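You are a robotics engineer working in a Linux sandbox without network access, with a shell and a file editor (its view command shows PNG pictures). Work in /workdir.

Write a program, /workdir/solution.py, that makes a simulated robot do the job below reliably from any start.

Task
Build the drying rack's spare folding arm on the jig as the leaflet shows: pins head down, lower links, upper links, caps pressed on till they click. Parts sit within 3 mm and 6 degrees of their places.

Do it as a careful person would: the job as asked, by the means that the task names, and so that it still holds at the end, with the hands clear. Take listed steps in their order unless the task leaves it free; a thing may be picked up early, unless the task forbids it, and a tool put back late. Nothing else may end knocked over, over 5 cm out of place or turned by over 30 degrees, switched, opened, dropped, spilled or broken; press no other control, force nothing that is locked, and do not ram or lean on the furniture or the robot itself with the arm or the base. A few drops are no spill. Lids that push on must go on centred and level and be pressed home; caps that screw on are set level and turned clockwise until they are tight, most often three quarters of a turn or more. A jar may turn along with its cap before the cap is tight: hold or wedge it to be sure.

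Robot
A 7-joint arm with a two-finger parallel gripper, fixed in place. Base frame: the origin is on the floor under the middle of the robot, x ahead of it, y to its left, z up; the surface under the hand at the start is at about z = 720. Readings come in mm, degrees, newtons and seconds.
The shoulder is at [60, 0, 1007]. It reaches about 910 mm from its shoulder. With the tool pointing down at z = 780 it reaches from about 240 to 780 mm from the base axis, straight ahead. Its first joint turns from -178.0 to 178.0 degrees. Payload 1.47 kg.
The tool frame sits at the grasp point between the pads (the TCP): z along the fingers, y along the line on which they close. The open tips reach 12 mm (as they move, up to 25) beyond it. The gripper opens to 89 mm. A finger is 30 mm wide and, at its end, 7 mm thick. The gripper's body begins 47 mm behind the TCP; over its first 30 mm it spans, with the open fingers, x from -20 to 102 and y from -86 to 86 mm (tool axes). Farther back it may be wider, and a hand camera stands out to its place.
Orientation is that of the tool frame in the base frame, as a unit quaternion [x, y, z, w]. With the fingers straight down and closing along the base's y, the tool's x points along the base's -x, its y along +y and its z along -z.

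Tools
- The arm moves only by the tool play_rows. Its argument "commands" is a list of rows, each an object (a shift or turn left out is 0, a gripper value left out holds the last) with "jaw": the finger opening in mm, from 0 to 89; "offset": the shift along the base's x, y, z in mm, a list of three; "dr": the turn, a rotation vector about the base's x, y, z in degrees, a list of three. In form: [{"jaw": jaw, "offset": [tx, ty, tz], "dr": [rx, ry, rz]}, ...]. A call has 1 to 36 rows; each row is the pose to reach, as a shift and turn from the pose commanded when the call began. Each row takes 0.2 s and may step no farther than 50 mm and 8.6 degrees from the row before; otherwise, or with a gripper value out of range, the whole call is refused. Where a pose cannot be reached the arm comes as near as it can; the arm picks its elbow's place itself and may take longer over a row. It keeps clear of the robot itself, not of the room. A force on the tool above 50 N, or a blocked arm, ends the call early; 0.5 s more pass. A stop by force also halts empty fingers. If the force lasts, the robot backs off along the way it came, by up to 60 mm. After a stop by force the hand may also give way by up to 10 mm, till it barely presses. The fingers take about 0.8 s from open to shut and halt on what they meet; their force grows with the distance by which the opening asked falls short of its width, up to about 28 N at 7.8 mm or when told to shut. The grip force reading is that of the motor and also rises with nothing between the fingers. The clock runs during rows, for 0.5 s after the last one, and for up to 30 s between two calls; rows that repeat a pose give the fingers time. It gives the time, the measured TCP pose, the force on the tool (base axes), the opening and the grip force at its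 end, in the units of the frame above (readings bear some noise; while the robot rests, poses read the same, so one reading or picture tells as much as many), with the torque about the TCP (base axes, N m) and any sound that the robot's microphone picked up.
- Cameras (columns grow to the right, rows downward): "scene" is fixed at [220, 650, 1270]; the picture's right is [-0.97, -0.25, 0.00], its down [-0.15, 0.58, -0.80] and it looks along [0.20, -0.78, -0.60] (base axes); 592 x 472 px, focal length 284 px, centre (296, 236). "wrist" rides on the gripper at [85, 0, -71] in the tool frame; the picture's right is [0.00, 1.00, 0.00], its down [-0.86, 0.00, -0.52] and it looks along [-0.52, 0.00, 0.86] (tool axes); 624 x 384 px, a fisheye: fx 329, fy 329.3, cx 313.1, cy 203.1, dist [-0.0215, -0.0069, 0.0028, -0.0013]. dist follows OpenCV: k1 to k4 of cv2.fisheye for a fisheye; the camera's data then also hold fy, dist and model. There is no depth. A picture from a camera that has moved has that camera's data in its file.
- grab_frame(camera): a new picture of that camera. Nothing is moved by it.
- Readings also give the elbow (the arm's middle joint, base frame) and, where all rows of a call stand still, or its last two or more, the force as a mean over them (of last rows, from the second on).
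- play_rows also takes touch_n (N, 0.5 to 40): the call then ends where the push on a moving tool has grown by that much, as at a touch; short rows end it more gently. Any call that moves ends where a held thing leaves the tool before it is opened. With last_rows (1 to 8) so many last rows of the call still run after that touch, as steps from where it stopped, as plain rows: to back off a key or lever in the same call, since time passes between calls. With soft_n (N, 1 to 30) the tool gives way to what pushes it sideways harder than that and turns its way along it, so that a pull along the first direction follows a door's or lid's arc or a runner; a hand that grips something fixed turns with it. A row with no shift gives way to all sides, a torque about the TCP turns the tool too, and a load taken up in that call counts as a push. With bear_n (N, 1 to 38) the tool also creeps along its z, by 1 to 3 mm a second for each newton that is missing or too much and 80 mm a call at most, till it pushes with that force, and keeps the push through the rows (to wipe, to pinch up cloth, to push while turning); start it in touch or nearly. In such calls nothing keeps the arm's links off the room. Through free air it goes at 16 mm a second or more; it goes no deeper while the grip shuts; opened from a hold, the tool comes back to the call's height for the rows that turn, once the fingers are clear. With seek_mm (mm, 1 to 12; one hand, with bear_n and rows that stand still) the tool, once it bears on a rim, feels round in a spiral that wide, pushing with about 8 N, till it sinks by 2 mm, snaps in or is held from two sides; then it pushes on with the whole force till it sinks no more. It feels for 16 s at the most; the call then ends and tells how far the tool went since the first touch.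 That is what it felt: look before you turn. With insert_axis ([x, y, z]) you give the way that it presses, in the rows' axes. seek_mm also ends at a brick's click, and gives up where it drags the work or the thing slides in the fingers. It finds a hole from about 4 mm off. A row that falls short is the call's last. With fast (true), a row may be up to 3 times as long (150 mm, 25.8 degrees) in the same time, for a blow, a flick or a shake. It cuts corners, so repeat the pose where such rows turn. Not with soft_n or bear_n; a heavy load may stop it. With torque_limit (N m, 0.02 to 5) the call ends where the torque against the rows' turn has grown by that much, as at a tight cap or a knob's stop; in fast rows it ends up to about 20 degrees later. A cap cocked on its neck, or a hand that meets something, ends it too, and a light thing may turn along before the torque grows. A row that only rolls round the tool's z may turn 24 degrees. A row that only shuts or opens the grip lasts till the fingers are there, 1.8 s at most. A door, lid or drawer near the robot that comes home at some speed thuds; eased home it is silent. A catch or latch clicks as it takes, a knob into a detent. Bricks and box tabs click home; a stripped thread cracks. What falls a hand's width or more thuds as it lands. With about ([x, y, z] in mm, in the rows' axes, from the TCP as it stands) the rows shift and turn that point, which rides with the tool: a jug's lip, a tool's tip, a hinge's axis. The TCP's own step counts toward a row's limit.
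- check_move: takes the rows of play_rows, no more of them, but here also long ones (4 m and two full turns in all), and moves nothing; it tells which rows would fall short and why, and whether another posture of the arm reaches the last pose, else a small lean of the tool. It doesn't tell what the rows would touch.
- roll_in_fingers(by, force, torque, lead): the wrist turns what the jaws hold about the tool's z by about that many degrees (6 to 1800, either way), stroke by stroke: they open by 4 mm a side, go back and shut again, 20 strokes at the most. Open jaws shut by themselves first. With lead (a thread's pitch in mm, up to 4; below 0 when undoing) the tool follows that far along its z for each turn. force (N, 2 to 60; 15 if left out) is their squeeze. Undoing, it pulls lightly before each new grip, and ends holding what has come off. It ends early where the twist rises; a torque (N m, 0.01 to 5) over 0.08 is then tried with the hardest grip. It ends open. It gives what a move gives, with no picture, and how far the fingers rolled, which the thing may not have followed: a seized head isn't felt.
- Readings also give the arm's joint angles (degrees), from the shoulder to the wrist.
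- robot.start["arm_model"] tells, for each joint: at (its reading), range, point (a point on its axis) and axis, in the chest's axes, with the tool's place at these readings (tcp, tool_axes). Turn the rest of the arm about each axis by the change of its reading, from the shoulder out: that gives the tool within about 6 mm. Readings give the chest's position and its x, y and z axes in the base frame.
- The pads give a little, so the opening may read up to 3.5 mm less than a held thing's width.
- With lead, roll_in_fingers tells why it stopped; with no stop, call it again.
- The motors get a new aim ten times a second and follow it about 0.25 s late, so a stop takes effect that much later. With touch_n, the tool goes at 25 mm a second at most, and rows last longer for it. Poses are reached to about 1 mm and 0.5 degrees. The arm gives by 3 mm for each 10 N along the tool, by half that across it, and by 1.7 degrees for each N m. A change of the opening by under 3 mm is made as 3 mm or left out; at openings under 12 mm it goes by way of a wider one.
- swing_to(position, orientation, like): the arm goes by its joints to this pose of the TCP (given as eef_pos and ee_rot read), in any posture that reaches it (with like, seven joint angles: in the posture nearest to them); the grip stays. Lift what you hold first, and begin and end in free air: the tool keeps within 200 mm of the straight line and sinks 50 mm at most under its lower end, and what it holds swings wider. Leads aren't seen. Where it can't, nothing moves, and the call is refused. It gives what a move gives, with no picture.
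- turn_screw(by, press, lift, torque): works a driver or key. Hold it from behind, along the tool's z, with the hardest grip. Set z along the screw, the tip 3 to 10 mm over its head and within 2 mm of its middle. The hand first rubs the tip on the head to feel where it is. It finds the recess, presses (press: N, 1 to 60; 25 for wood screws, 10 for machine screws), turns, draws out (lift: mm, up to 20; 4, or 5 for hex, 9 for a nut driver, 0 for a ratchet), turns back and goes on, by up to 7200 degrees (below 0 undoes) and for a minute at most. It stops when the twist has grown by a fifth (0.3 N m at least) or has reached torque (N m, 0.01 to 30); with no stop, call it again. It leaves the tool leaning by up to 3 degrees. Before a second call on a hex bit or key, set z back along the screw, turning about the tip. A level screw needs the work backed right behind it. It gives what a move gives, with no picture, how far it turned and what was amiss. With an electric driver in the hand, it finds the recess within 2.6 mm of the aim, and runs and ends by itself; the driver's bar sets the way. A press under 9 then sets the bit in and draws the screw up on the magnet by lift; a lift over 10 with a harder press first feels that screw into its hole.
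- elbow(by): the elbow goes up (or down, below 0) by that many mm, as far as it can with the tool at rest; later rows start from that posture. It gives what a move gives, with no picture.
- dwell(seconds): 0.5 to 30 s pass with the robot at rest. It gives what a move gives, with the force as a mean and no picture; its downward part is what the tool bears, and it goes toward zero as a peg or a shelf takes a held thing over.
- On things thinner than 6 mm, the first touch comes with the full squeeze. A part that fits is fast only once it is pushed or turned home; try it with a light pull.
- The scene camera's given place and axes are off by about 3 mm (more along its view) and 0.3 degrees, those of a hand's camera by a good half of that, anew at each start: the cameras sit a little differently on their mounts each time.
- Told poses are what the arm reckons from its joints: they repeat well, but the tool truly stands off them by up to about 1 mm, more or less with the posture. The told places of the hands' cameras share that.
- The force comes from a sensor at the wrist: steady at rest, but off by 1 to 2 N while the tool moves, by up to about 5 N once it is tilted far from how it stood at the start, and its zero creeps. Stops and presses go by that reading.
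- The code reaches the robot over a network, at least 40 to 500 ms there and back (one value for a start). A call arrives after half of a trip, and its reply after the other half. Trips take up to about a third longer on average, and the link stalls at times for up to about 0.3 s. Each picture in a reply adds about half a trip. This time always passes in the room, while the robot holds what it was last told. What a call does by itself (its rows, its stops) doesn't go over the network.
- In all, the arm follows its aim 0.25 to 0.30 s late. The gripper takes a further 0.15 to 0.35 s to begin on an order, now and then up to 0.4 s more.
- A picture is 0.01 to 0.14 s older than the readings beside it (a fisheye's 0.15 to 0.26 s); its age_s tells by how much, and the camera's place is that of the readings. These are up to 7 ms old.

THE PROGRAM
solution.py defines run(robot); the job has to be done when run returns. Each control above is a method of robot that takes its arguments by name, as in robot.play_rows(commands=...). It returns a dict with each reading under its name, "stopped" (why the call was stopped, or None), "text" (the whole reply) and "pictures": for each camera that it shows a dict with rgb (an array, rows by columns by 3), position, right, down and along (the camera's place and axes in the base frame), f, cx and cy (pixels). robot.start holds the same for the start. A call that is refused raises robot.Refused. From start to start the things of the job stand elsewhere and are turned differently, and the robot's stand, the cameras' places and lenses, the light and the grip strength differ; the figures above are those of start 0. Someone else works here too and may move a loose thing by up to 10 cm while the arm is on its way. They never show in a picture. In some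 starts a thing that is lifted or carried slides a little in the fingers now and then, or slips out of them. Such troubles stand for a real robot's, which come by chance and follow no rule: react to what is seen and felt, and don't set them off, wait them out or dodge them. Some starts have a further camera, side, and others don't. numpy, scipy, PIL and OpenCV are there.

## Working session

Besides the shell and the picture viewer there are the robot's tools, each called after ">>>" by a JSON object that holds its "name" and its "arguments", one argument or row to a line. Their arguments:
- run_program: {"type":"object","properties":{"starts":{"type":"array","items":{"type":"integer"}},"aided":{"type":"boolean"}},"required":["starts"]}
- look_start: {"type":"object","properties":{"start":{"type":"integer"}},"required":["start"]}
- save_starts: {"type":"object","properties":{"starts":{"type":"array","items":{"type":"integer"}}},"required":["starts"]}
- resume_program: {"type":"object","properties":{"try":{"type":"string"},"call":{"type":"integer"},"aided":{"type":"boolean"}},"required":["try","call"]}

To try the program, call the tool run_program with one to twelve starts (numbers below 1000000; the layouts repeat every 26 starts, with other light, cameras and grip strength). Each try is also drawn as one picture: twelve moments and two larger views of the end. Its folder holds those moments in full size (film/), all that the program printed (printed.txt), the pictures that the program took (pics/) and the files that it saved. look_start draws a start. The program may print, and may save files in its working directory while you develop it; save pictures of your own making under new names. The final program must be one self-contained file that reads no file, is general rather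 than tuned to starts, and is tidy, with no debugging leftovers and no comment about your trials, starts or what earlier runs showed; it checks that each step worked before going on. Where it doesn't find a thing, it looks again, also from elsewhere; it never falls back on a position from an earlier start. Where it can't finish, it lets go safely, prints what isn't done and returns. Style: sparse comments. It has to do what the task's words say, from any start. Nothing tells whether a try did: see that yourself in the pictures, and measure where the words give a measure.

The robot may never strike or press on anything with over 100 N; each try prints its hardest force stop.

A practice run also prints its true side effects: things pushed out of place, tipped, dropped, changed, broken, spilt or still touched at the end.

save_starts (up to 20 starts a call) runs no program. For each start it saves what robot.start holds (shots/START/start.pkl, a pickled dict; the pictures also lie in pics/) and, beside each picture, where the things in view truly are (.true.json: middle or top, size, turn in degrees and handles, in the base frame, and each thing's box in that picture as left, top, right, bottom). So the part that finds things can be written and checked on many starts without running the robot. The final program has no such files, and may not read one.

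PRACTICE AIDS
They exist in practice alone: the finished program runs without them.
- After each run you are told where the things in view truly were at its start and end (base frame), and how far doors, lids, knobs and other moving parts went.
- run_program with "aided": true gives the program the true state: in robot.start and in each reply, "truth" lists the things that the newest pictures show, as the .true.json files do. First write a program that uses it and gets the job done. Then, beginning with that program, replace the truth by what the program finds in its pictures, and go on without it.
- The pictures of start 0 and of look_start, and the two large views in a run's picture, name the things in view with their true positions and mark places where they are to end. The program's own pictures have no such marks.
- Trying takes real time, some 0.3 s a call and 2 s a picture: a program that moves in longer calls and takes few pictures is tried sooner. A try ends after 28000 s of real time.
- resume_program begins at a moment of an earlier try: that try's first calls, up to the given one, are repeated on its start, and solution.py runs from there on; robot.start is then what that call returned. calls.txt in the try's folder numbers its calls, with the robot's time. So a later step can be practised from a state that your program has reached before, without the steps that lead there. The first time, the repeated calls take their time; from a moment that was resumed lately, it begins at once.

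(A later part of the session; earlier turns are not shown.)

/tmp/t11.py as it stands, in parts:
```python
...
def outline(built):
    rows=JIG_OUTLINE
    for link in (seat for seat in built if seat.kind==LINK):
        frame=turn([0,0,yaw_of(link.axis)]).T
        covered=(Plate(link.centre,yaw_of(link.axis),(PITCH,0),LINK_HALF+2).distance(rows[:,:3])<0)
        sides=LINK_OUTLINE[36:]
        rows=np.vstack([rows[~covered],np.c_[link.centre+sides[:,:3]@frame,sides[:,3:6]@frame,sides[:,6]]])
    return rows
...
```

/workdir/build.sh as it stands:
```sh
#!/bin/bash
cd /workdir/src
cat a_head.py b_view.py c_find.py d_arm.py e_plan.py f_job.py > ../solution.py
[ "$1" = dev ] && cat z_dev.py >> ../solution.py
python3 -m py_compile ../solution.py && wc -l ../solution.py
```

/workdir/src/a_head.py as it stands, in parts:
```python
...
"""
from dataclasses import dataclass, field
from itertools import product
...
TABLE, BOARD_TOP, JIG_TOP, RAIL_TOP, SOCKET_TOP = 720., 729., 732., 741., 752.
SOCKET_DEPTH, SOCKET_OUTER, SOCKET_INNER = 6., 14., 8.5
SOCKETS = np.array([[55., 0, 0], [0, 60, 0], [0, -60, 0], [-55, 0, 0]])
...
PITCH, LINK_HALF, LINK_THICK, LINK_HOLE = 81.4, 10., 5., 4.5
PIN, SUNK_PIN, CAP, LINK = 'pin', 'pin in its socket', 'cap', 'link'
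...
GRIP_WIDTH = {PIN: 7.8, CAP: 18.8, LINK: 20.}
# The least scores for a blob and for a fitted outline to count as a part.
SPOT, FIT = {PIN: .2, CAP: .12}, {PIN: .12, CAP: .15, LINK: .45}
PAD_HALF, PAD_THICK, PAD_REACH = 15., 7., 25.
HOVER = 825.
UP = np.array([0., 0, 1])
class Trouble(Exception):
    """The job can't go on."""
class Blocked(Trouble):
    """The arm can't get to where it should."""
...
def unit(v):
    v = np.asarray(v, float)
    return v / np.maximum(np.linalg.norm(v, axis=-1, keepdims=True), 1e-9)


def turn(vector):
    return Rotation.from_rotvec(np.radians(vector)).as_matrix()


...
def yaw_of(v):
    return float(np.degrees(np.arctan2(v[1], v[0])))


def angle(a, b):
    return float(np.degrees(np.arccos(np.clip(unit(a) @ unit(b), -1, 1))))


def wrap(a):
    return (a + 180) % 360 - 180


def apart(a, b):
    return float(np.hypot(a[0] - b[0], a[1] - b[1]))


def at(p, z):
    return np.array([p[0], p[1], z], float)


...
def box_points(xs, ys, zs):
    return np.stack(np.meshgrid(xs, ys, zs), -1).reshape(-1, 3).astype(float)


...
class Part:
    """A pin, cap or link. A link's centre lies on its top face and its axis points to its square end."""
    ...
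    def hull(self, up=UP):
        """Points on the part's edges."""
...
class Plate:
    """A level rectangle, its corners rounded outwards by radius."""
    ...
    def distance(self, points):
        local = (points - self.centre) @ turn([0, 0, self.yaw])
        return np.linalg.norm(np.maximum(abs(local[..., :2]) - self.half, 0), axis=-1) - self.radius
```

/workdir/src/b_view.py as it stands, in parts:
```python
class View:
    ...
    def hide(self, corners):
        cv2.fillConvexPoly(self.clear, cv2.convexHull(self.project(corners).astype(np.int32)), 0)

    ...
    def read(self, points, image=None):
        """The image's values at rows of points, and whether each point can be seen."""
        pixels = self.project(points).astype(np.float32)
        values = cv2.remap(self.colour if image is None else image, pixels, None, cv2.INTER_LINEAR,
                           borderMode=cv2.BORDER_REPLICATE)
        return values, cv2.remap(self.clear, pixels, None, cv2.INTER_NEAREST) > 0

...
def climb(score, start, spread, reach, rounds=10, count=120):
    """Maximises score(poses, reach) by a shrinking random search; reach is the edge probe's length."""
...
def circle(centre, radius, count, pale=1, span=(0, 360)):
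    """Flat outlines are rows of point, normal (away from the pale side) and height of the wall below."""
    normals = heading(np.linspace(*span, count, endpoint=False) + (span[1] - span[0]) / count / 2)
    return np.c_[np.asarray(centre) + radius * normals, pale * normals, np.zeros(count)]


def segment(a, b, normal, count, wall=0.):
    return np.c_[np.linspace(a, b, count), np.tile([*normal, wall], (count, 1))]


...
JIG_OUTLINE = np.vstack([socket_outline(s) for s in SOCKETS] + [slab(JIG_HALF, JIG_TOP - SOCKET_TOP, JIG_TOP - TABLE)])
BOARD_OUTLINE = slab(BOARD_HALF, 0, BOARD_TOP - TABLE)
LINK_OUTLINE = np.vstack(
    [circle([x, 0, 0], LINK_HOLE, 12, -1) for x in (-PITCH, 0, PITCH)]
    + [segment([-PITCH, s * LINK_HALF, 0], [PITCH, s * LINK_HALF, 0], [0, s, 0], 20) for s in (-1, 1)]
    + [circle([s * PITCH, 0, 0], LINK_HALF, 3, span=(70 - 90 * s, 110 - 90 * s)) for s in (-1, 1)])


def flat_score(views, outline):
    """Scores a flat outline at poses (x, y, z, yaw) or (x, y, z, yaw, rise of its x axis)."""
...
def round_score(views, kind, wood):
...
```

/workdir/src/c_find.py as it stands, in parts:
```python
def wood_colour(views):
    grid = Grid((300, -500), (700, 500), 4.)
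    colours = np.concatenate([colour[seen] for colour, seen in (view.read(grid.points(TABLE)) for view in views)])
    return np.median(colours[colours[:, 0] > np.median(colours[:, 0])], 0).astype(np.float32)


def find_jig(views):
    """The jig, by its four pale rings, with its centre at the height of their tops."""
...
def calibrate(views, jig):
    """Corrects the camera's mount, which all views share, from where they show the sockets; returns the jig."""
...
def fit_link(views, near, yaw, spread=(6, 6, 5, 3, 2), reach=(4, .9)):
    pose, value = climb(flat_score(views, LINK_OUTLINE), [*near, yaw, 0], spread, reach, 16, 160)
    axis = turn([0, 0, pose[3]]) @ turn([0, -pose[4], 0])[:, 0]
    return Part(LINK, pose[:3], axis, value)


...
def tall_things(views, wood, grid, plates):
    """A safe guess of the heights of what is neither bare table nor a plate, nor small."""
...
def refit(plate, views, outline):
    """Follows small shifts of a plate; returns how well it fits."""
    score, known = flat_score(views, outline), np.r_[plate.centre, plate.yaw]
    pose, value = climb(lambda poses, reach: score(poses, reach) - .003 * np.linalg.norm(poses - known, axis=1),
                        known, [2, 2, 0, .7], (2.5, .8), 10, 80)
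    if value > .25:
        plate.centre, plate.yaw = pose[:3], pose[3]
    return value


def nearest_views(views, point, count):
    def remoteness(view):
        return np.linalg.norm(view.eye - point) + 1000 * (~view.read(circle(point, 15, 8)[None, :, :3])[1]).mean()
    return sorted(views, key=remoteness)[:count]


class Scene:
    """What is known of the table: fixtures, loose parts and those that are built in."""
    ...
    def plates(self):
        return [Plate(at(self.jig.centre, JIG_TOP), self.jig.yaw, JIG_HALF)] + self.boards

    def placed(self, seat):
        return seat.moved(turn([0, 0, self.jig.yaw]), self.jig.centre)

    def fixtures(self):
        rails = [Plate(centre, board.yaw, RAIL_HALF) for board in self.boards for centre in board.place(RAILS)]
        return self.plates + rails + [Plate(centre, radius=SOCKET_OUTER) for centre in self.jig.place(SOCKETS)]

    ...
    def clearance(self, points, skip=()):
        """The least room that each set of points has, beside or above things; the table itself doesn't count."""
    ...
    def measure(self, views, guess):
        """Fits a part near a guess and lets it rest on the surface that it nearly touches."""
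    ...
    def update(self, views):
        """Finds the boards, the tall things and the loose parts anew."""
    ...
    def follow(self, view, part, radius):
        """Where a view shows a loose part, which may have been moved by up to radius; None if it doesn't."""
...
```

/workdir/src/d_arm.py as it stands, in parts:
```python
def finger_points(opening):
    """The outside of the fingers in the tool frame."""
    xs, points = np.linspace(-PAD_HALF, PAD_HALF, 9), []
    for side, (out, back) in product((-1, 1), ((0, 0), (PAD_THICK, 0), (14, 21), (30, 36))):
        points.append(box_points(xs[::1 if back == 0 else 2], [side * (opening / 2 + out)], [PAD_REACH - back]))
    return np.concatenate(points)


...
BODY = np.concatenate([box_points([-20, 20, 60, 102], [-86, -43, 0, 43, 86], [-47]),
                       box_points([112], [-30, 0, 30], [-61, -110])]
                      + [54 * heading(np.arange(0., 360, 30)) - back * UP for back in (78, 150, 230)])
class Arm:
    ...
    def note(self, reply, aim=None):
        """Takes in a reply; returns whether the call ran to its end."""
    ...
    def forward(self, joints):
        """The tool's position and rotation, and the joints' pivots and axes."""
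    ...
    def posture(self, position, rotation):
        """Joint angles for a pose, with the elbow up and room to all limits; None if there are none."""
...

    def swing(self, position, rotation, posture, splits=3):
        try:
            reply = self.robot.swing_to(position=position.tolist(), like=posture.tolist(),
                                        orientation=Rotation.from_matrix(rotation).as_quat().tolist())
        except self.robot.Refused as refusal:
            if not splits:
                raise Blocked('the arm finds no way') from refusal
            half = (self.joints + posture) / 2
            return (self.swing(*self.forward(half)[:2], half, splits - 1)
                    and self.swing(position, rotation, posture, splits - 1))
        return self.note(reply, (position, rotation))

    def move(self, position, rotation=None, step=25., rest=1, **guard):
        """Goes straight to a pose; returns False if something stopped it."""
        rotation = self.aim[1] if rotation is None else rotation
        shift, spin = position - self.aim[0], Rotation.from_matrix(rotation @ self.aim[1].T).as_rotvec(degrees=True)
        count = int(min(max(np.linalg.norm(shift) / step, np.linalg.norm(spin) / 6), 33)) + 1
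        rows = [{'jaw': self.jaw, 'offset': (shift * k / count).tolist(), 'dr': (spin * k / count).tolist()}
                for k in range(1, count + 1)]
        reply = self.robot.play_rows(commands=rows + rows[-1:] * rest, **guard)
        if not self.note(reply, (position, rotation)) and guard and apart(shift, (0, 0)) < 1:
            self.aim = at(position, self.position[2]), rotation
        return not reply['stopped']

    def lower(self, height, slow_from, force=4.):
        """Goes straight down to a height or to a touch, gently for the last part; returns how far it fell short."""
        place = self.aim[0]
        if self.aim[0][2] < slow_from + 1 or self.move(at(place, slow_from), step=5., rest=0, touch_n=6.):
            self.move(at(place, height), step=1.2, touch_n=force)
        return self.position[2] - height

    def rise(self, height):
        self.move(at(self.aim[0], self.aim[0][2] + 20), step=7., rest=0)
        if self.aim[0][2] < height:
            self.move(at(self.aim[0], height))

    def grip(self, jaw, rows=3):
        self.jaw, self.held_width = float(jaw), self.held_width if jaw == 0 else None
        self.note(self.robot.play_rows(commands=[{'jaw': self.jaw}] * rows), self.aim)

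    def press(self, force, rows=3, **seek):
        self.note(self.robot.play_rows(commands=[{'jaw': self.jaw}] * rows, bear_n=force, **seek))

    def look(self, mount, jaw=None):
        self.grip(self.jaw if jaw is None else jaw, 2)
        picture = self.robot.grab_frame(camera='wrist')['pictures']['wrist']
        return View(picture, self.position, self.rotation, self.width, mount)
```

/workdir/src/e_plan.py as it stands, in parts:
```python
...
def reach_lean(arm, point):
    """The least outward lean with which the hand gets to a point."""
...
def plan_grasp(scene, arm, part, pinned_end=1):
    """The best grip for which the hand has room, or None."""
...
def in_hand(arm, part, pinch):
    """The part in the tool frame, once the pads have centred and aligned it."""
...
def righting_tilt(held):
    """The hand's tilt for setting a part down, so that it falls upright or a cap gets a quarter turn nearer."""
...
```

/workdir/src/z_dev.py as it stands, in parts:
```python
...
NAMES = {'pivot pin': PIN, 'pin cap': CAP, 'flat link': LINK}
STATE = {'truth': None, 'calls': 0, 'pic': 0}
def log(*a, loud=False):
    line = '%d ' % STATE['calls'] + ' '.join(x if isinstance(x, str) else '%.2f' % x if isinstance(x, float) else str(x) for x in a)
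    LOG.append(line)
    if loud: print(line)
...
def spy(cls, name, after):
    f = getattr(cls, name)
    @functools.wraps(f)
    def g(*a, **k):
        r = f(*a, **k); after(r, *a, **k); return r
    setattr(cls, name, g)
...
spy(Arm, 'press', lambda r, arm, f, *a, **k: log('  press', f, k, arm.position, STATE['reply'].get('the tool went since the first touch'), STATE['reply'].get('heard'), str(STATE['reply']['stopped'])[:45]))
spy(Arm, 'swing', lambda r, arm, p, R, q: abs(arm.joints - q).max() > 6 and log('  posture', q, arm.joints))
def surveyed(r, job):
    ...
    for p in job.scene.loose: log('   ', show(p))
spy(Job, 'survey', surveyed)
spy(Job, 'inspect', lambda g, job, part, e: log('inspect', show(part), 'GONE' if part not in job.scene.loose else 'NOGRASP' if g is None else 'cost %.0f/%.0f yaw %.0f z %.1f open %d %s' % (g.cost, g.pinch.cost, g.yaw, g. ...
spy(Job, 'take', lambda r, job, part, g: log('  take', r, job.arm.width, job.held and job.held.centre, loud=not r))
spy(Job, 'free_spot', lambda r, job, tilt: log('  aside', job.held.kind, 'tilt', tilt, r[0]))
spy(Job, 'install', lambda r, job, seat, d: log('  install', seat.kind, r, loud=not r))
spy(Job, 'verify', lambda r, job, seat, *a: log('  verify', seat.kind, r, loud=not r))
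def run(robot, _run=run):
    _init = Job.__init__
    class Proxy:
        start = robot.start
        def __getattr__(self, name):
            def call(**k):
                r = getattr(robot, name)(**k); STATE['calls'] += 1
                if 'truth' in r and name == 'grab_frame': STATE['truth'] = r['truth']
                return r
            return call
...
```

```bash
cd /workdir && python3 - <<'E'
def sub(f,a,b):
    s=open('src/'+f).read(); assert s.count(a)==1,(f,a,s.count(a)); open('src/'+f,'w').write(s.replace(a,b))
sub('c_find.py','''    def fixtures(self):''','''    def outline(self):
        """The edges of the jig and of the links on it."""
        rows, edge = JIG_OUTLINE, LINK_EDGES
        for link in (seat for seat in self.built if seat.kind == LINK):
            frame = turn([0, 0, yaw_of(link.axis)]).T
            free = Plate(link.centre, yaw_of(link.axis), (PITCH, 0)).distance(rows[:, :3]) > LINK_HALF + 2
            rows = np.vstack([rows[free], np.c_[link.centre + edge[:, :3] @ frame, edge[:, 3:6] @ frame, edge[:, 6]]])
        return rows

    def sight_jig(self, views):
        """Where the views show the jig, which may have been moved; None if they don't."""
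        score, known = flat_score(views, self.outline()), np.r_[self.jig.centre, self.jig.yaw]
        for spread, reach, count in ((2, 2.5, 100), (25, 10, 600), (50, 14, 1200), (75, 16, 2500)):
            pose, value = climb(score, known, [spread, spread, 0, spread / 6], (reach, 1.2), 16, count)
            if value > .45:
                moved = apart(pose, known) > 2.4 or abs(pose[3] - known[3]) > 1.3
                return Plate(pose[:3], pose[3]) if moved else self.jig
        return None

    def sits(self, views, seat):
        """Whether the views show a part on its seat."""
        target = self.placed(seat)
        if seat.kind == LINK:
            part = fit_link(views, target.centre, yaw_of(target.axis), (3, 3, 3, 1, 2), (2.5, .8))
        else:
            score = round_score(views, SUNK_PIN if seat.kind == PIN else CAP, self.wood)
            pose, value = climb(score, [*target.centre, *UP], [2, 2, 3, .1, .1, 0], (2., .7))
            part = Part(seat.kind, pose[:3], unit(pose[3:]), value)
        return (part.score > FIT[seat.kind] and apart(part.centre, target.centre) < 3.5
                and abs(part.centre[2] - target.centre[2]) < 3.5
                and angle(part.axis, target.axis) < (4 if seat.kind == LINK else 10))

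    def fixtures(self):''')
sub('b_view.py','''LINK_OUTLINE = np.vstack(
    [circle([x, 0, 0], LINK_HOLE, 12, -1) for x in (-PITCH, 0, PITCH)]
    + [segment([-PITCH, s * LINK_HALF, 0], [PITCH, s * LINK_HALF, 0], [0, s, 0], 20) for s in (-1, 1)]
    + [circle([s * PITCH, 0, 0], LINK_HALF, 3, span=(70 - 90 * s, 110 - 90 * s)) for s in (-1, 1)])
''','''LINK_EDGES = np.vstack(
    [segment([-PITCH, s * LINK_HALF, 0], [PITCH, s * LINK_HALF, 0], [0, s, 0], 20) for s in (-1, 1)]
    + [circle([s * PITCH, 0, 0], LINK_HALF, 3, span=(70 - 90 * s, 110 - 90 * s)) for s in (-1, 1)])
LINK_OUTLINE = np.vstack([LINK_EDGES] + [circle([x, 0, 0], LINK_HOLE, 12, -1) for x in (-PITCH, 0, PITCH)])
''')
sub('c_find.py','''    """Follows small shifts of a plate; returns how well it fits."""''','''    """Follows small shifts of a plate."""''')
sub('c_find.py','''        plate.centre, plate.yaw = pose[:3], pose[3]
    return value
''','''        plate.centre, plate.yaw = pose[:3], pose[3]
''')
sub('a_head.py',"""# The least scores""","""# How far above its seat a part may stop and still be surely on its way in.
ENGAGED = {PIN: 3.5, CAP: 4., LINK: 6.}
# The least scores""")
E
cat > src/f_job.py <<'E'


def seats():
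    """The steps in order: name, the part as it must end up on the jig, its pinned end and how far it slides on."""
    for n, socket in enumerate(SOCKETS, 1):
        yield f'pin {n}', Part(PIN, socket + (13 - SOCKET_DEPTH) * UP, UP), 1, SOCKET_DEPTH
    for layer, name, pairs in ((1, 'lower', ((1, 0), (2, 3))), (2, 'upper', ((1, 3), (2, 0)))):
        for n, (middle, end) in enumerate(pairs, 1):
            towards = unit(SOCKETS[end] - SOCKETS[middle])
            pinned_end = int(np.sign(towards[1]))
            link = Part(LINK, SOCKETS[middle] + layer * LINK_THICK * UP, pinned_end * towards)
            yield f'{name} link {n}', link, pinned_end, 25 - layer * LINK_THICK
    for n, socket in enumerate(SOCKETS, 1):
        yield f'cap {n}', Part(CAP, socket + 18 * UP, UP), 1, 9.


class Job:
    def __init__(self, robot):
        self.arm, self.mount, self.scene, self.held = Arm(robot), np.zeros(6), None, None
        self.steps, self.surveys = list(seats()), 0

    # Moving about

    def hand_points(self, opening):
        return np.concatenate([finger_points(opening), BODY] + ([self.held.hull(-UP)] if self.held else []))

    def room(self, poses):
        points = self.hand_points(max(self.arm.width, self.arm.jaw))
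        points = np.array([position + points @ rotation.T for position, rotation in poses])
        return np.minimum(self.scene.clearance(points), points[..., 2].min(1) - TABLE)

    def can_hover(self, position, rotation):
        return self.arm.posture(position, rotation) is not None and self.room([(position, rotation)])[0] > 10

    def swing(self, position, rotation):
        """Goes to a pose through free air, by a detour if need be."""
        arm, ends = self.arm, [self.arm.aim, (position, rotation)]
        for up, back in ((0, 0), (50, 0), (50, 80), (130, 60), (130, 160)):
            stops = [(p + up * UP - back * unit(at(p, 0)) * (apart(p, (0, 0)) > 520), r) for p, r in ends if up]
            legs = [(*pose, arm.posture(*pose)) for pose in stops + ends[1:]]
            if any(leg[2] is None for leg in legs):
                continue
            postures = [arm.joints] + [leg[2] for leg in legs]
            room = self.room([arm.forward(q)[:2] for a, b in zip(postures, postures[1:])
                              for q in np.linspace(a, b, int(abs(b - a).max() / 4) + 4)])
            if room.min() >= min(10, room[0] - 1, room[-1] - 1):
                for leg in legs:
                    arm.swing(*leg)
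                return
        raise Blocked('there is no free way for the arm')

    def look_from(self, point, rotation, jaw=None):
        self.swing(point, rotation)
        return self.arm.look(self.mount, jaw)

    def side_view(self, point, yaw):
        """A hover pose that looks at a point from the side opposite to yaw, or as near to that as there is room."""
        lean = reach_lean(self.arm, point)
        for height, offset in product((HOVER, HOVER + 50, HOVER + 110), (150, 120, 90, 60, 30, 0)):
            for side in sorted((yaw + offset, yaw - offset), key=lambda side: abs(wrap(side - yaw_of(point)))):
                if self.can_hover(at(point, height), lean @ hand(side)):
                    return at(point, height), lean @ hand(side)
        raise Blocked('there is no room to look at a part')

    # Finding things

    def overview(self):
        """Pictures of the whole table, from other places each time."""
        if self.surveys >= 9:
            raise Trouble('a part or the jig is nowhere to be seen')
        far, near = ([(-400, -135, 135, 400), (350, 0, -350)], [(-520, -260, 0, 260, 520), (480, 170, -170, -480)],
                     [(-460, -200, 70, 330), (420, 90, -90, -420)])[self.surveys % 3]
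        poses = ([(at((563 - max(abs(y) - 400, 0) / 2, y), 946), hand(y / 25, 31)) for y in far]
                 + [(at((428, y), 966), hand(y / 25, 10)) for y in near])
        self.surveys += 1
        arm, views = self.arm, []
        arm.grip(0)
        if arm.position[2] < 940:
            self.swing(at((428, np.clip(arm.position[1], -400, 400)), 966), hand(0))
        for pose in poses:
            arm.swing(*pose, arm.posture(*pose))
            views.append(arm.look(self.mount))
        return views

    def jig_views(self, jig):
        poses = [(at(jig.centre, 850), hand(yaw)) for yaw in (90, 0, -90, -160)]
        return [self.look_from(*pose) for pose in poses if self.can_hover(*pose)]

    def survey(self):
        """Finds the jig, the boards and the loose parts."""
        jig = None
        while jig is None:
            views = self.overview()
            jig = self.scene and self.scene.sight_jig(nearest_views(views, self.scene.jig.centre, 3)) or find_jig(views)
        if self.scene is None:
            self.scene = Scene(wood_colour(views), jig)
            self.scene.tall = tall_things(views, self.scene.wood, self.scene.grid, self.scene.plates)
            self.arm.grip(89)
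            above = self.jig_views(jig)
            jig = calibrate(views + above, calibrate(views + above, jig))
        self.scene.jig = jig
        self.scene.update(views)

    def choose(self, kind, pinned_end):
        """The next part to go for: one that lies on the jig, else the easiest of a kind."""
        scene = self.scene
        strays = [part for part in scene.loose if scene.plates[0].distance(part.centre) == 0 and len(part.missed) < 3]
        while not strays and not any(part.kind == kind and len(part.missed) < 5 for part in scene.loose):
            self.survey()

        def effort(part):
            grasp = plan_grasp(scene, self.arm, part, pinned_end)
            return 40 * len(part.missed) + (grasp.cost if grasp else 100) + .03 * apart(part.centre, self.arm.position)
        return min(strays or [part for part in scene.loose if part.kind == kind], key=effort)

    def inspect(self, part, pinned_end):
        """Measures a part from two sides, the last look being from right above the grasp; returns that grasp."""
        scene, arm, views = self.scene, self.arm, []
        for _ in range(8):
            grasp = plan_grasp(scene, arm, part, pinned_end)
            enough = len(views) >= (1 if part.kind == LINK else 2)
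            if enough and (grasp is None or len(views) > 3
                           or apart(grasp.position, arm.position) < 15 and abs(wrap(grasp.yaw - arm.yaw)) < 12):
                return grasp
            if grasp and (views or part.kind == LINK):
                pose = at(grasp.position, HOVER), grasp.rotation
            else:
                pose = self.side_view(part.centre, grasp.yaw if grasp else arm.yaw)
            views.append(self.look_from(*pose, jaw=60))
            found = scene.follow(views[-1], part, 135)
            if found is None:
                break
            if apart(found.centre, part.centre) > 8:
                views = views[-1:] if apart(found.centre, part.centre) < 25 else []
            if len(views) > 1 or views and part.kind == LINK:
                found = scene.measure(views[-3:], found)
                if found.score < FIT[part.kind]:
                    scene.marks.append(found.centre)
                    break
                for board in scene.boards:
                    if board.distance(part.centre) < 40:
                        refit(board, views, BOARD_OUTLINE)
            part.centre, part.axis = found.centre, found.axis
        scene.loose.remove(part)
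        return None

    # Taking and setting down

    def take(self, part, grasp):
        arm, height = self.arm, grasp.position[2]
        arm.jaw = float(grasp.opening)
        if apart(grasp.position, arm.position) > 30 or abs(wrap(grasp.yaw - arm.yaw)) > 20:
            self.swing(at(grasp.position, HOVER), grasp.rotation)
        arm.move(at(grasp.position, HOVER - 10), grasp.rotation, rest=3)
        short = arm.lower(height, part.hull()[:, 2].max() + PAD_REACH + 4)
        if short < 2.5:
            arm.grip(0)
            if arm.width > 4:
                self.held, arm.held_width = in_hand(arm, part, grasp.pinch), arm.width
                self.scene.loose.remove(part)
            else:
                arm.grip(grasp.opening)
        if not self.held:
            part.missed.append(grasp)
        arm.rise(HOVER)

    def free_spot(self, tilt):
        """A pose for setting the held part down on the open table in front of the jig."""
        scene, held = self.scene, self.held
        wish = scene.jig.centre - [170, 0, 0]
        spots = sorted(box_points(np.arange(330, 461, 26), np.arange(-330, 331, 30), [TABLE]),
                       key=lambda spot: abs(spot[0] - wish[0]) + .3 * abs(spot[1] - wish[1]))
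        for margin, spot in product((45, 20), spots):
            if scene.clearance(np.vstack([spot, circle(spot, 15, 8)[:, :3]])) < margin:
                continue
            for yaw in sorted((90, -90, 120, -120), key=lambda yaw: abs(yaw) + .1 * abs(wrap(yaw - self.arm.yaw))):
                rotation = hand(yaw, tilt)
                position = spot - rotation @ held.centre
                position[2] = TABLE - (held.hull(-UP) @ rotation[2]).min()
                points = position + self.hand_points(40) @ rotation.T
                if scene.clearance(points) > 12 and self.arm.posture(position, rotation) is not None \
                        and self.can_hover(at(position, HOVER), rotation):
                    return position, rotation
        raise Trouble('there is no room to set a part down')

    def set_aside(self):
        """Sets the held part down in the open, turned towards upright."""
        arm = self.arm
        position, rotation = self.free_spot(righting_tilt(self.held))
        self.swing(at(position, HOVER), rotation)
        arm.lower(position[2] - 5, position[2] + 12, 3.)
        self.scene.loose.append(self.release(18))

    def release(self, gap):
        """Lets go and rises; returns the part as it was left."""
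        part, self.held = self.held.moved(self.arm.rotation, self.arm.position), None
        self.arm.grip(self.arm.width + gap, 5)
        self.arm.rise(HOVER)
        return part

    def fetch(self, kind, pinned_end):
        """One go at taking a part, or what is in its way; returns whether it is held ready to be built in."""
        part = self.choose(kind, pinned_end)
        try:
            grasp = self.inspect(part, pinned_end)
            if grasp is None and part in self.scene.loose:
                part.missed.append(None)
                near = [other for other in self.scene.loose
                        if other is not part and other.kind != LINK and apart(other.centre, part.centre) < 70]
                if near:
                    part = min(near, key=lambda other: apart(other.centre, part.centre))
                    grasp = self.inspect(part, pinned_end)
            if grasp:
                self.take(part, grasp)
        except Blocked:
            part.missed.append(None)
            raise
        return self.held and part.kind == kind and grasp.ready and abs(self.arm.width - GRIP_WIDTH[kind]) < 2

    # Building in

    def pose_for(self, seat):
        """The tool's pose with the held part on its seat."""
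        target, held = self.scene.placed(seat), self.held
        if held.kind == LINK:
            yaws = [yaw_of(target.axis * np.sign(held.axis[0]))]
            tilt = np.degrees(np.arctan(held.axis[2] / held.axis[0]))
        else:
            yaws, tilt = (0, -45, 45, -90, 90), np.degrees(np.arctan2(held.axis[0], -held.axis[2]))
        for rotation in (hand(yaw, tilt) for yaw in yaws):
            position = target.centre - rotation @ held.centre
            if self.can_hover(at(position, HOVER), rotation):
                return position, rotation
        raise Blocked('there is no room over the jig')

    def check_hold(self, view):
        """Allows for a link having slid in the fingers."""
        known = self.held.moved(view.rotation, view.tcp)
        if known.kind == LINK:
            link = fit_link([view], known.centre, yaw_of(known.axis), (4, 4, 3, 1, 4), (3, .6))
            if link.score > .6 and (np.linalg.norm(link.centre - known.centre) > 2.5 or angle(link.axis, known.axis) > 4):
                held = link.moved(view.rotation.T, -view.rotation.T @ view.tcp)
                self.held.centre, self.held.axis = held.centre * [1, 0, 1], unit(held.axis * [1, 0, 1])

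    def line_up(self, seat):
        """Hovers with the held part over its seat, checking grip and jig; returns the height at which it is home."""
        scene = self.scene
        position, rotation = self.pose_for(seat)
        view = self.look_from(at(position, HOVER), rotation)
        self.check_hold(view)
        view.hide(self.held.moved(view.rotation, view.tcp).hull())
        jig = scene.sight_jig([view])
        if jig is not scene.jig:
            views = self.jig_views(jig or scene.jig)
            for view in views:
                view.hide(self.held.moved(view.rotation, view.tcp).hull())
            jig = scene.sight_jig(views)
            if jig is None:
                scene.loose.clear()
                raise Blocked('the jig is not where it was')
            scene.jig = jig
            position, rotation = self.pose_for(seat)
            self.swing(at(position, HOVER), rotation)
        position, rotation = self.pose_for(seat)
        self.arm.move(at(position, HOVER - 5), rotation, rest=2)
        return position[2]

    def install(self, seat, depth):
        """Lowers the held part onto its seat, feeling for it if need be; returns whether it went on."""
        arm, clicks = self.arm, self.arm.clicks
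        for _ in range(3):
            home = self.line_up(seat)
            if arm.lower(home - 3, home + depth + 5, 3.5) > 2 + ENGAGED[seat.kind]:
                arm.press(8., seek_mm=5.)
            if arm.position[2] < home + ENGAGED[seat.kind] or arm.clicks > clicks:
                for rows in (8, 20):
                    if seat.kind == CAP and arm.clicks == clicks:
                        arm.press(38., rows)
                return True
            arm.rise(HOVER)
        return False

    def press_home(self, cap):
        """Presses on a cap with the shut fingertips until it clicks."""
        arm, clicks, top = self.arm, self.arm.clicks, cap.centre[2] + 7 + PAD_REACH
        self.swing(at(cap.centre, HOVER), hand(0))
        arm.grip(0)
        for force in (38., 40.):
            if arm.clicks == clicks:
                arm.lower(top - 4, top + 10)
                arm.press(min(force, 38.), 12)
                arm.rise(HOVER)
        return arm.clicks > clicks

    def verify(self, seat, part):
        """Whether a part that has left the fingers is home on its seat; if it is off it, it counts as loose again."""
        scene, arm, target = self.scene, self.arm, self.scene.placed(seat)
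        if apart(part.centre, target.centre) < 15:
            views = [arm.look(self.mount, 60)]
            if seat.kind != LINK or not scene.sits(views, seat):
                views.append(self.look_from(*self.side_view(target.centre, arm.yaw)))
            if scene.sits(views, seat):
                if seat.kind == CAP and not self.press_home(target):
                    raise Trouble('a cap does not click')
                return True
        part.centre[2] = min(part.centre[2], target.centre[2])
        scene.loose.append(part)
        return False

    def attempt(self, seat, pinned_end, depth):
        """One go at a step; returns whether the step is done."""
        arm, clicks = self.arm, self.arm.clicks
        try:
            if self.held:
                self.set_aside()
                return False
            if not self.fetch(seat.kind, pinned_end) or not self.install(seat, depth):
                return False
            part = self.release(10)
        except Dropped:
            part, self.held = self.held.moved(arm.rotation, arm.position), None
            arm.rise(HOVER)
            if part.kind != seat.kind or apart(part.centre, self.scene.placed(seat).centre) > 15:
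                part.centre[2] = BOARD_TOP + 7
                self.scene.loose.append(part)
                return False
        return seat.kind == CAP and arm.clicks > clicks or self.verify(seat, part)

    def build(self):
        self.survey()
        tries = 0
        while self.steps:
            tries += 1
            if tries > 30:
                raise Trouble('too many tries have failed')
            try:
                if self.attempt(*self.steps[0][1:]):
                    self.scene.built.append(self.steps.pop(0)[1])
                    tries = 0
            except Blocked:
                self.arm.held_width = self.arm.held_width if self.held else None
                self.arm.rise(HOVER)

    def withdraw(self):
        """Puts down whatever is held and takes the hand away."""
        arm = self.arm
        with suppress(Trouble, Dropped):
            if self.held:
                self.set_aside()
        if arm.held_width:
            arm.held_width = None
            arm.lower(TABLE + PAD_REACH, HOVER)
            self.release(18)
        arm.rise(900)


def run(robot):
    job = Job(robot)
    try:
        job.build()
    except Trouble as trouble:
        print(f'Not done: {", ".join(step[0] for step in job.steps)}; {trouble}.')
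    job.withdraw()
E
```

```text
(no output)
```

```bash
cd /workdir && python3 - <<'E'
def sub(f,a,b):
    s=open('src/'+f).read(); assert s.count(a)==1,(f,a,s.count(a)); open('src/'+f,'w').write(s.replace(a,b))
def between(f,a,b,new):
    s=open('src/'+f).read(); i=s.index(a); j=s.index(b,i) if b else len(s); open('src/'+f,'w').write(s[:i]+new+s[j:])
sub('a_head.py',"from dataclasses","from contextlib import suppress\nfrom dataclasses")
between('d_arm.py',"    def swing(","    def move(",'''    def swing(self, position, rotation, posture, splits=3):
        try:
            reply = self.robot.swing_to(position=position.tolist(), like=posture.tolist(),
                                        orientation=Rotation.from_matrix(rotation).as_quat().tolist())
        except self.robot.Refused as refusal:
            if not splits:
                raise Blocked('the arm finds no way') from refusal
            half = (self.joints + posture) / 2
            self.swing(*self.forward(half)[:2], half, splits - 1)
            self.swing(position, rotation, posture, splits - 1)
            return
        if not self.note(reply, (position, rotation)):
            self.rise(self.position[2] + 40)
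            raise Blocked('the arm met something on its way')

''')
sub('c_find.py','''                moved = apart(pose, known) > 2.4 or abs(pose[3] - known[3]) > 1.3
                return Plate(pose[:3], pose[3]) if moved else self.jig
        return None
''','''                return Plate(pose[:3], pose[3])
        return None

    def has_moved(self, jig):
        return apart(jig.centre, self.jig.centre) > 2.4 or abs(jig.yaw - self.jig.yaw) > 1.3
''')
sub('f_job.py',"self.steps, self.surveys = list(seats()), 0","self.steps, self.silent, self.surveys = list(seats()), [], 0")
between('f_job.py',"    def look_from(","    def side_view(",'''    def look(self, jaw=None):
        view = self.arm.look(self.mount, jaw)
        if self.held:
            self.check_hold(view)
            view.hide(self.held.moved(view.rotation, view.tcp).hull())
        return view

    def look_from(self, point, rotation, jaw=None):
        self.swing(point, rotation)
        return self.look(jaw)

''')
sub('f_job.py',"        if arm.position[2] < 940:","        if self.scene and arm.position[2] < 940:")
sub('f_job.py',"views.append(arm.look(self.mount))","views.append(self.look())")
between('f_job.py',"    def survey(","    def choose(",'''    def first_survey(self):
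        jig = None
        while jig is None:
            views = self.overview()
            jig = find_jig(views)
        self.scene = scene = Scene(wood_colour(views), jig)
        scene.tall = tall_things(views, scene.wood, scene.grid, scene.plates)
        self.arm.grip(89)
        above = self.jig_views(jig)
        for _ in range(2):
            scene.jig = calibrate(views + above, scene.jig)
        scene.update(views)

    def survey(self):
        scene, views = self.scene, self.overview()
        jig = scene.sight_jig(nearest_views(views, scene.jig.centre, 3)) or find_jig(views)
        if jig and scene.has_moved(jig):
            scene.jig = jig
            scene.jig = scene.sight_jig(self.jig_views(jig)) or jig
        scene.update(views)

''')
between('f_job.py',"    def line_up(","    def install(",'''    def line_up(self, seat):
        """Hovers with the held part over its seat, checking grip and jig; returns the height at which it is home."""
        scene = self.scene
        position, rotation = self.pose_for(seat)
        jig = scene.sight_jig([self.look_from(at(position, HOVER), rotation)])
        if jig is None or scene.has_moved(jig):
            jig = scene.sight_jig(self.jig_views(jig or scene.jig))
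            if jig is None:
                self.survey()
            scene.jig = jig or scene.jig
            position, rotation = self.pose_for(seat)
            self.look_from(at(position, HOVER), rotation)
        position, rotation = self.pose_for(seat)
        self.arm.move(at(position, HOVER - 5), rotation, rest=2)
        return position[2]

''')
between('f_job.py',"    def press_home(",None,'''    def press_home(self, cap):
        """Presses on a cap with the shut fingertips; returns whether it clicked."""
        arm, clicks, top = self.arm, self.arm.clicks, cap.centre[2] + 7 + PAD_REACH
        self.swing(at(cap.centre, HOVER), hand(0))
        arm.grip(0)
        arm.lower(top - 4, top + 10)
        arm.press(38., 12)
        if arm.clicks == clicks:
            arm.move(arm.aim[0] - 2.5 * UP, step=.5, rest=3)
        arm.rise(HOVER)
        return arm.clicks > clicks

    def verify(self, seat):
        """Looks whether a part sits on its seat."""
        scene, views = self.scene, [self.look(60)]
        if seat.kind != LINK or not scene.sits(views, seat):
            with suppress(Blocked):
                views.append(self.look_from(*self.side_view(scene.placed(seat).centre, self.arm.yaw)))
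        return scene.sits(views, seat)

    def attempt(self, name, seat, pinned_end, depth):
        """One go at a step; returns whether the step is done."""
        arm, clicks = self.arm, self.arm.clicks
        try:
            if self.held:
                self.set_aside()
            if not self.fetch(seat.kind, pinned_end) or not self.install(seat, depth):
                return False
            part = self.release(10)
        except Blocked:
            return False
        except Dropped:
            part, self.held = self.held.moved(arm.rotation, arm.position), None
            part.centre[2] = BOARD_TOP + 7
            arm.rise(HOVER)
        target = self.scene.placed(seat)
        if part.kind == seat.kind and apart(part.centre, target.centre) < 15:
            if seat.kind == CAP and arm.clicks > clicks:
                return True
            if self.verify(seat):
                if seat.kind == CAP and not self.press_home(target):
                    self.silent.append(name)
                return True
        self.scene.loose.append(part)
        return False

    def build(self):
        self.first_survey()
        while self.steps:
            if not any(self.attempt(*self.steps[0]) for _ in range(25)):
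                raise Trouble('too many tries have failed')
            self.scene.built.append(self.steps.pop(0)[1])

    def withdraw(self):
        """Puts down whatever is held and takes the hand away."""
        arm = self.arm
        with suppress(Trouble, Dropped):
            if self.held:
                self.set_aside()
        if arm.held_width:
            arm.held_width = None
            arm.lower(TABLE + PAD_REACH, HOVER)
            self.release(18)
        arm.rise(900)


def run(robot):
    job = Job(robot)
    try:
        job.build()
    except Trouble as trouble:
        print(f'Not done: {", ".join(step[0] for step in job.steps)} ({trouble}).')
    if job.silent:
        print(f'Pressed on, but no click was heard: {", ".join(job.silent)}.')
    job.withdraw()
''')
# development logging
sub('z_dev.py',"spy(Job, 'survey', surveyed)","""spy(Job, 'survey', surveyed)
spy(Job, 'first_survey', surveyed)
def sighted(j, scene, views):
    log('  jig', 'None' if j is None else '%s %.1f' % ((j.centre - scene.jig.centre)[:2], j.yaw - scene.jig.yaw), len(views), loud=j is None or scene.has_moved(j))
spy(Scene, 'sight_jig', sighted)
_check = Job.check_hold
def check(job, view):
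    before = job.held.moved(view.rotation, view.tcp); _check(job, view); after = job.held.moved(view.rotation, view.tcp)
    T = [t for t in STATE['truth'] or [] if NAMES.get(t['name']) == before.kind and t['centre'][2] > 780]
    if T:
        e = [view.rotation.T @ (np.array(T[0]['centre']) + 2.5 * UP * (p.kind == LINK) - p.centre) for p in (before, after)]
        log('  held', before.kind, 'true-prior', e[0], 'after', e[1], 'tilt', T[0]['tilt'], loud=abs(e[0]).max() > 2.2 or T[0]['tilt'] > 3)
    if np.linalg.norm(before.centre - after.centre) > 0: log('  SLID', view.rotation.T @ (after.centre - before.centre), angle(before.axis, after.axis), loud=True)
Job.check_hold = check
spy(Job, 'press_home', lambda r, job, cap: log('  press_home', r, loud=True))""")
sub('z_dev.py',"""spy(Job, 'take', lambda r, job, part, g: log('  take', r, job.arm.width, job.held and job.held.centre, loud=not r))""",
"""spy(Job, 'take', lambda r, job, part, g: log('  take', part.kind, job.arm.width, job.held and job.held.centre, loud=not job.held))
_blocked = Blocked.__init__
Blocked.__init__ = lambda self, *a: (log('BLOCKED', *a, loud=True), _blocked(self, *a))[1]""")
sub('z_dev.py',"        start = robot.start\n","        start, Refused = robot.start, robot.Refused\n")
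sub('z_dev.py',"""                r = getattr(robot, name)(**k); STATE['calls'] += 1
""","""                try: r = getattr(robot, name)(**k)
                except robot.Refused as e: log('REFUSED', name, str(e)[:40], STATE['job'].arm.joints, np.array(k.get('like', 0))); raise
                STATE['calls'] += 1
""")
sub('z_dev.py',"lambda r, arm, p, R, q: abs(arm.joints - q).max() > 6","lambda r, arm, p, R, q, *a: abs(arm.joints - q).max() > 12")
E
./build.sh dev && python3 -m pyflakes solution.py 2>/dev/null | head
```

```text
1397 ../solution.py
```

>>> {"name": "run_program", "arguments": {
  "starts": [2,0,19],
  "aided": true
}}

```text
start 2: the program ran to its end; ended at 903 s after 428 calls; force stops 0; side effects: none; picture: runs/014_start2/film.png
truly, at the start (base frame, mm): pivot pin middle [542.0, 219.0, 742.0], turned -82.0 degrees; pivot pin middle [537.0, 128.0, 742.0], turned -108.0 degrees; pivot pin middle [465.0, -389.0, 742.0], turned 99.0 degrees; pivot pin middle [684.0, -381.0, 726.0], turned -90.0 degrees; flat link middle [581.0, 222.0, 743.0], turned -89.0 degrees; flat link middle [572.0, -382.0, 743.0], turned -91.0 degrees; flat link middle [636.0, 222.0, 743.0], turned -89.0 degrees; flat link middle [627.0, -383.0, 743.0], turned -91.0 degrees; pin cap middle [658.0, 86.0, 727.0], turned -73.0 degrees; pin cap middle [437.0, 151.0, 727.0], turned 8.0 degrees; pin cap middle [412.0, -367.0, 727.0], turned 6.0 degrees; pin cap middle [489.0, -424.0, 736.0], turned -176.0 degrees; green parts board middle [561.0, 221.0, 730.0], turned -89.0 degrees; blue t-shirt middle [589.0, 513.0, 752.0], its own corners (two of the hem, then the upper outer ends) [[593.0, 434.0, 721.0], [585.0, 506.0, 721.0], [687.0, 562.0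, 721.0], [512.0, 458.0, 721.0]], the middle of its top edge [611.0, 597.0, 725.0], 20% lying open
truly, at the end (base frame, mm): flat link middle [538.0, -141.0, 754.0], turned -48.0 degrees; flat link middle [538.0, -20.0, 754.0], turned -48.0 degrees; flat link middle [538.0, -141.0, 759.0], turned -132.0 degrees; flat link middle [537.0, -20.0, 759.0], turned -132.0 degrees; pin cap middle [483.0, -80.0, 770.0], turned 151.0 degrees; pin cap middle [538.0, -140.0, 770.0], turned 112.0 degrees; pin cap middle [593.0, -80.0, 770.0], turned 108.0 degrees; pin cap middle [538.0, -20.0, 770.0], turned -24.0 degrees; link jig middle [538.0, -80.0, 736.0], turned -90.0 degrees; blue parts board middle [552.0, -382.0, 730.0], turned -91.0 degrees; green parts board middle [561.0, 221.0, 730.0], turned -89.0 degrees
calls 428 robot s 902.3 real s 945 asides 6

start 0: the program ran to its end; ended at 605 s after 334 calls; force stops 0; side effects: none; picture: runs/014_start0/film.png
truly, at the start (base frame, mm): pivot pin middle [477.0, 273.0, 742.0], turned 90.0 degrees; pivot pin middle [529.0, 203.0, 742.0], turned 11.0 degrees; pivot pin middle [371.0, -247.0, 733.0], turned 127.0 degrees; pivot pin middle [529.0, -210.0, 742.0], turned 78.0 degrees; flat link middle [591.0, 312.0, 743.0], turned -95.0 degrees; flat link middle [578.0, -275.0, 743.0], turned -90.0 degrees; flat link middle [646.0, 307.0, 743.0], turned -95.0 degrees; flat link middle [633.0, -275.0, 743.0], turned -90.0 degrees; pin cap middle [447.0, 330.0, 727.0], turned -22.0 degrees; pin cap middle [555.0, 360.0, 736.0], turned 127.0 degrees; pin cap middle [527.0, -351.0, 736.0], turned -136.0 degrees; pin cap middle [463.0, -266.0, 736.0], turned 15.0 degrees; blue parts board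 middle [558.0, -275.0, 730.0], turned -90.0 degrees; link jig middle [538.0, 20.0, 736.0], turned -90.0 degrees
truly, at the end (base frame, mm): flat link middle [538.0, -40.0, 754.0], turned -48.0 degrees; flat link middle [537.0, 80.0, 754.0], turned -48.0 degrees; flat link middle [538.0, -40.0, 759.0], turned -132.0 degrees; flat link middle [537.0, 80.0, 759.0], turned -132.0 degrees; pin cap middle [538.0, -40.0, 770.0], turned 177.0 degrees; pin cap middle [538.0, 80.0, 770.0], turned -42.0 degrees; pin cap middle [483.0, 20.0, 771.0], turned 26.0 degrees; pin cap middle [593.0, 20.0, 770.0], turned 113.0 degrees; link jig middle [538.0, 20.0, 736.0], turned -90.0 degrees; blue parts board middle [558.0, -275.0, 730.0], turned -90.0 degrees; green parts board middle [572.0, 314.0, 730.0], turned -95.0 degrees
309   press_home True
330 HEARD pop
calls 334 robot s 604.6 real s 809 asides 0

start 19: the program ran to its end; ended at 1077 s after 529 calls; force stops 0; side effects: none; picture: runs/014_start19/film.png
truly, at the start (base frame, mm): pivot pin middle [588.0, 260.0, 742.0], turned 31.0 degrees; pivot pin middle [518.0, 211.0, 742.0], turned 161.0 degrees; pivot pin middle [566.0, -434.0, 742.0], turned 150.0 degrees; pivot pin middle [565.0, -236.0, 742.0], turned 83.0 degrees; flat link middle [628.0, 265.0, 743.0], turned -90.0 degrees; flat link middle [628.0, -325.0, 743.0], turned -90.0 degrees; flat link middle [683.0, 265.0, 743.0], turned -90.0 degrees; flat link middle [683.0, -325.0, 743.0], turned -90.0 degrees; pin cap middle [522.0, 392.0, 727.0], turned -79.0 degrees; pin cap middle [456.0, 310.0, 729.0], turned -98.0 degrees; pin cap middle [404.0, -290.0, 727.0], turned -100.0 degrees; pin cap middle [471.0, -301.0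, 727.0], turned 117.0 degrees; link jig middle [588.0, -30.0, 736.0], turned -90.0 degrees; green parts board middle [608.0, 265.0, 730.0], turned -90.0 degrees
truly, at the end (base frame, mm): flat link middle [588.0, -91.0, 754.0], turned -48.0 degrees; flat link middle [588.0, 30.0, 754.0], turned -48.0 degrees; flat link middle [588.0, -91.0, 759.0], turned -132.0 degrees; flat link middle [588.0, 30.0, 759.0], turned -132.0 degrees; pin cap middle [533.0, -30.0, 770.0], turned 23.0 degrees; pin cap middle [588.0, -90.0, 770.0], turned -151.0 degrees; pin cap middle [588.0, 30.0, 770.0], turned 50.0 degrees; pin cap middle [643.0, -30.0, 770.0], turned 73.0 degrees; link jig middle [588.0, -30.0, 736.0], turned -90.0 degrees; blue parts board middle [608.0, -325.0, 730.0], turned -90.0 degrees; green parts board middle [608.0, 265.0, 730.0], turned -90.0 degrees
131   held pin true-prior [ 4.7 -0.2 -8.3] after [ 4.7 -0.2 -8.3] tilt 0
142   verify pin False
153 STOP stopped in row 3: the held thing left the tool; the commanded pose is now the measured one [524.  -29.4 797.4]
153 DROPPED at [524.  -29.4 797.4]
160   verify pin False
257   held link true-prior [-1.7  0.4  2.5] after [-0.4  0.4 -1.2] tilt 3
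257   SLID [-1.3 -0.   3.7] 1.81
273 STOP stopped in row 3: the held thing left the tool; the commanded pose is now the measured one [ 682.5 -352.1  785.1]
273 DROPPED at [ 682.5 -352.1  785.1]
464 STOP the held thing left the tool; the commanded pose is now the measured one [449.   34.9 828. ]
464 DROPPED at [449.   34.9 828. ]
527   press_home True
calls 529 robot s 1077.3 real s 1151 asides 8
```

```bash
cd /workdir && sed -n '/^2[3-9][0-9] inspect cap/,$p' runs/014_start0/log.txt | cut -c1-170; tail -12 runs/014_start0/calls.txt
```

```text
234 inspect cap [ 462.8 -266.6  736. ] t0 y0 s0.59 (err [-0.2 -0.6  0. ] T0) cost 0/0 yaw 260 z 757.0 open 34 ready
237   lower 757.00 short -0.30 F [ 0.6  0.9 -0.1]
240   take cap 18.80 [ 0.3  0.  20.8]
243   held cap true-prior [-0.9  0.8 -0.1] after [-0.9  0.8 -0.1] tilt 0
243   jig [1.1 2.1] -0.1 1
246   lower 787.80 short 3.60 F [0.4 0.6 0.3]
247   press 38.00 {} [596.8  20.1 786.9] None snap None
247   install cap True
258 inspect cap [553.8 359.7 736. ] t0 y0 s0.58 (err [-1.2 -0.3  0. ] T0) cost 0/0 yaw 170 z 757.0 open 34 ready
261   lower 757.00 short 0.00 F [ 0.6  0.7 -0.5]
264   take cap 18.80 [-0.1 -0.  21.1]
267   held cap true-prior [ 0.3 -0.   0.2] after [ 0.3 -0.   0.2] tilt 0
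267   jig [-0.3  1.4] -0.3 1
270   lower 788.10 short 3.40 F [ 0.4  0.6 -0.2]
271   press 38.00 {} [541.  80. 787.] None snap None
271   install cap True
280 inspect cap [445.9 329.8 727. ] t0 y0 s0.36 (err [-1.1 -0.2  0. ] T0) cost 0/0 yaw 160 z 748.0 open 34 ready
283   lower 748.00 short 0.30 F [ 0.5  0.6 -0.4]
286   take cap 18.80 [-0.1  0.  21.3]
289   held cap true-prior [ 0.3  0.5 -0.1] after [ 0.3  0.5 -0.1] tilt 0
289   jig [-0.1 -0.6] -0.1 1
292   lower 788.30 short 3.50 F [0.6 0.8 0. ]
293   press 38.00 {} [541.5 -39.9 787.1] None None None
294   press 38.00 {} [541.6 -39.9 787.1] None None None
294   install cap True
302   verify cap True
306   lower 798.00 short 4.10 F [0.3 0.8 0.2]
307   press 38.00 {} [539.9 -40.5 800.5] None snap None
309   press_home True
315 inspect cap [ 526.3 -351.2  736. ] t0 y0 s0.64 (err [-0.7 -0.2  0. ] T0) cost 0/0 yaw 210 z 757.0 open 34 ready
318   lower 757.00 short -0.20 F [ 0.6  1.  -0.5]
321   take cap 18.80 [ 0.  0. 21.]
324   held cap true-prior [-0.6  0.5  0. ] after [-0.6  0.5  0. ] tilt 0
324   jig [-0.8  0.9] 0.5 1
327   lower 788.00 short 3.40 F [0.6 0.9 0. ]
328   press 38.00 {} [487.  20. 787.] None None None
329   press 38.00 {} [486.9  20.  786.8] None snap None
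329   install cap True
330 HEARD pop
323 582.0 s play_rows
324 582.2 s grab_frame
325 583.7 s play_rows
326 585.3 s play_rows
327 589.0 s play_rows
328 591.3 s play_rows
329 596.1 s play_rows
330 599.2 s play_rows
331 600.5 s play_rows
332 601.7 s play_rows
333 603.0 s play_rows
334 604.6 s play_rows
```

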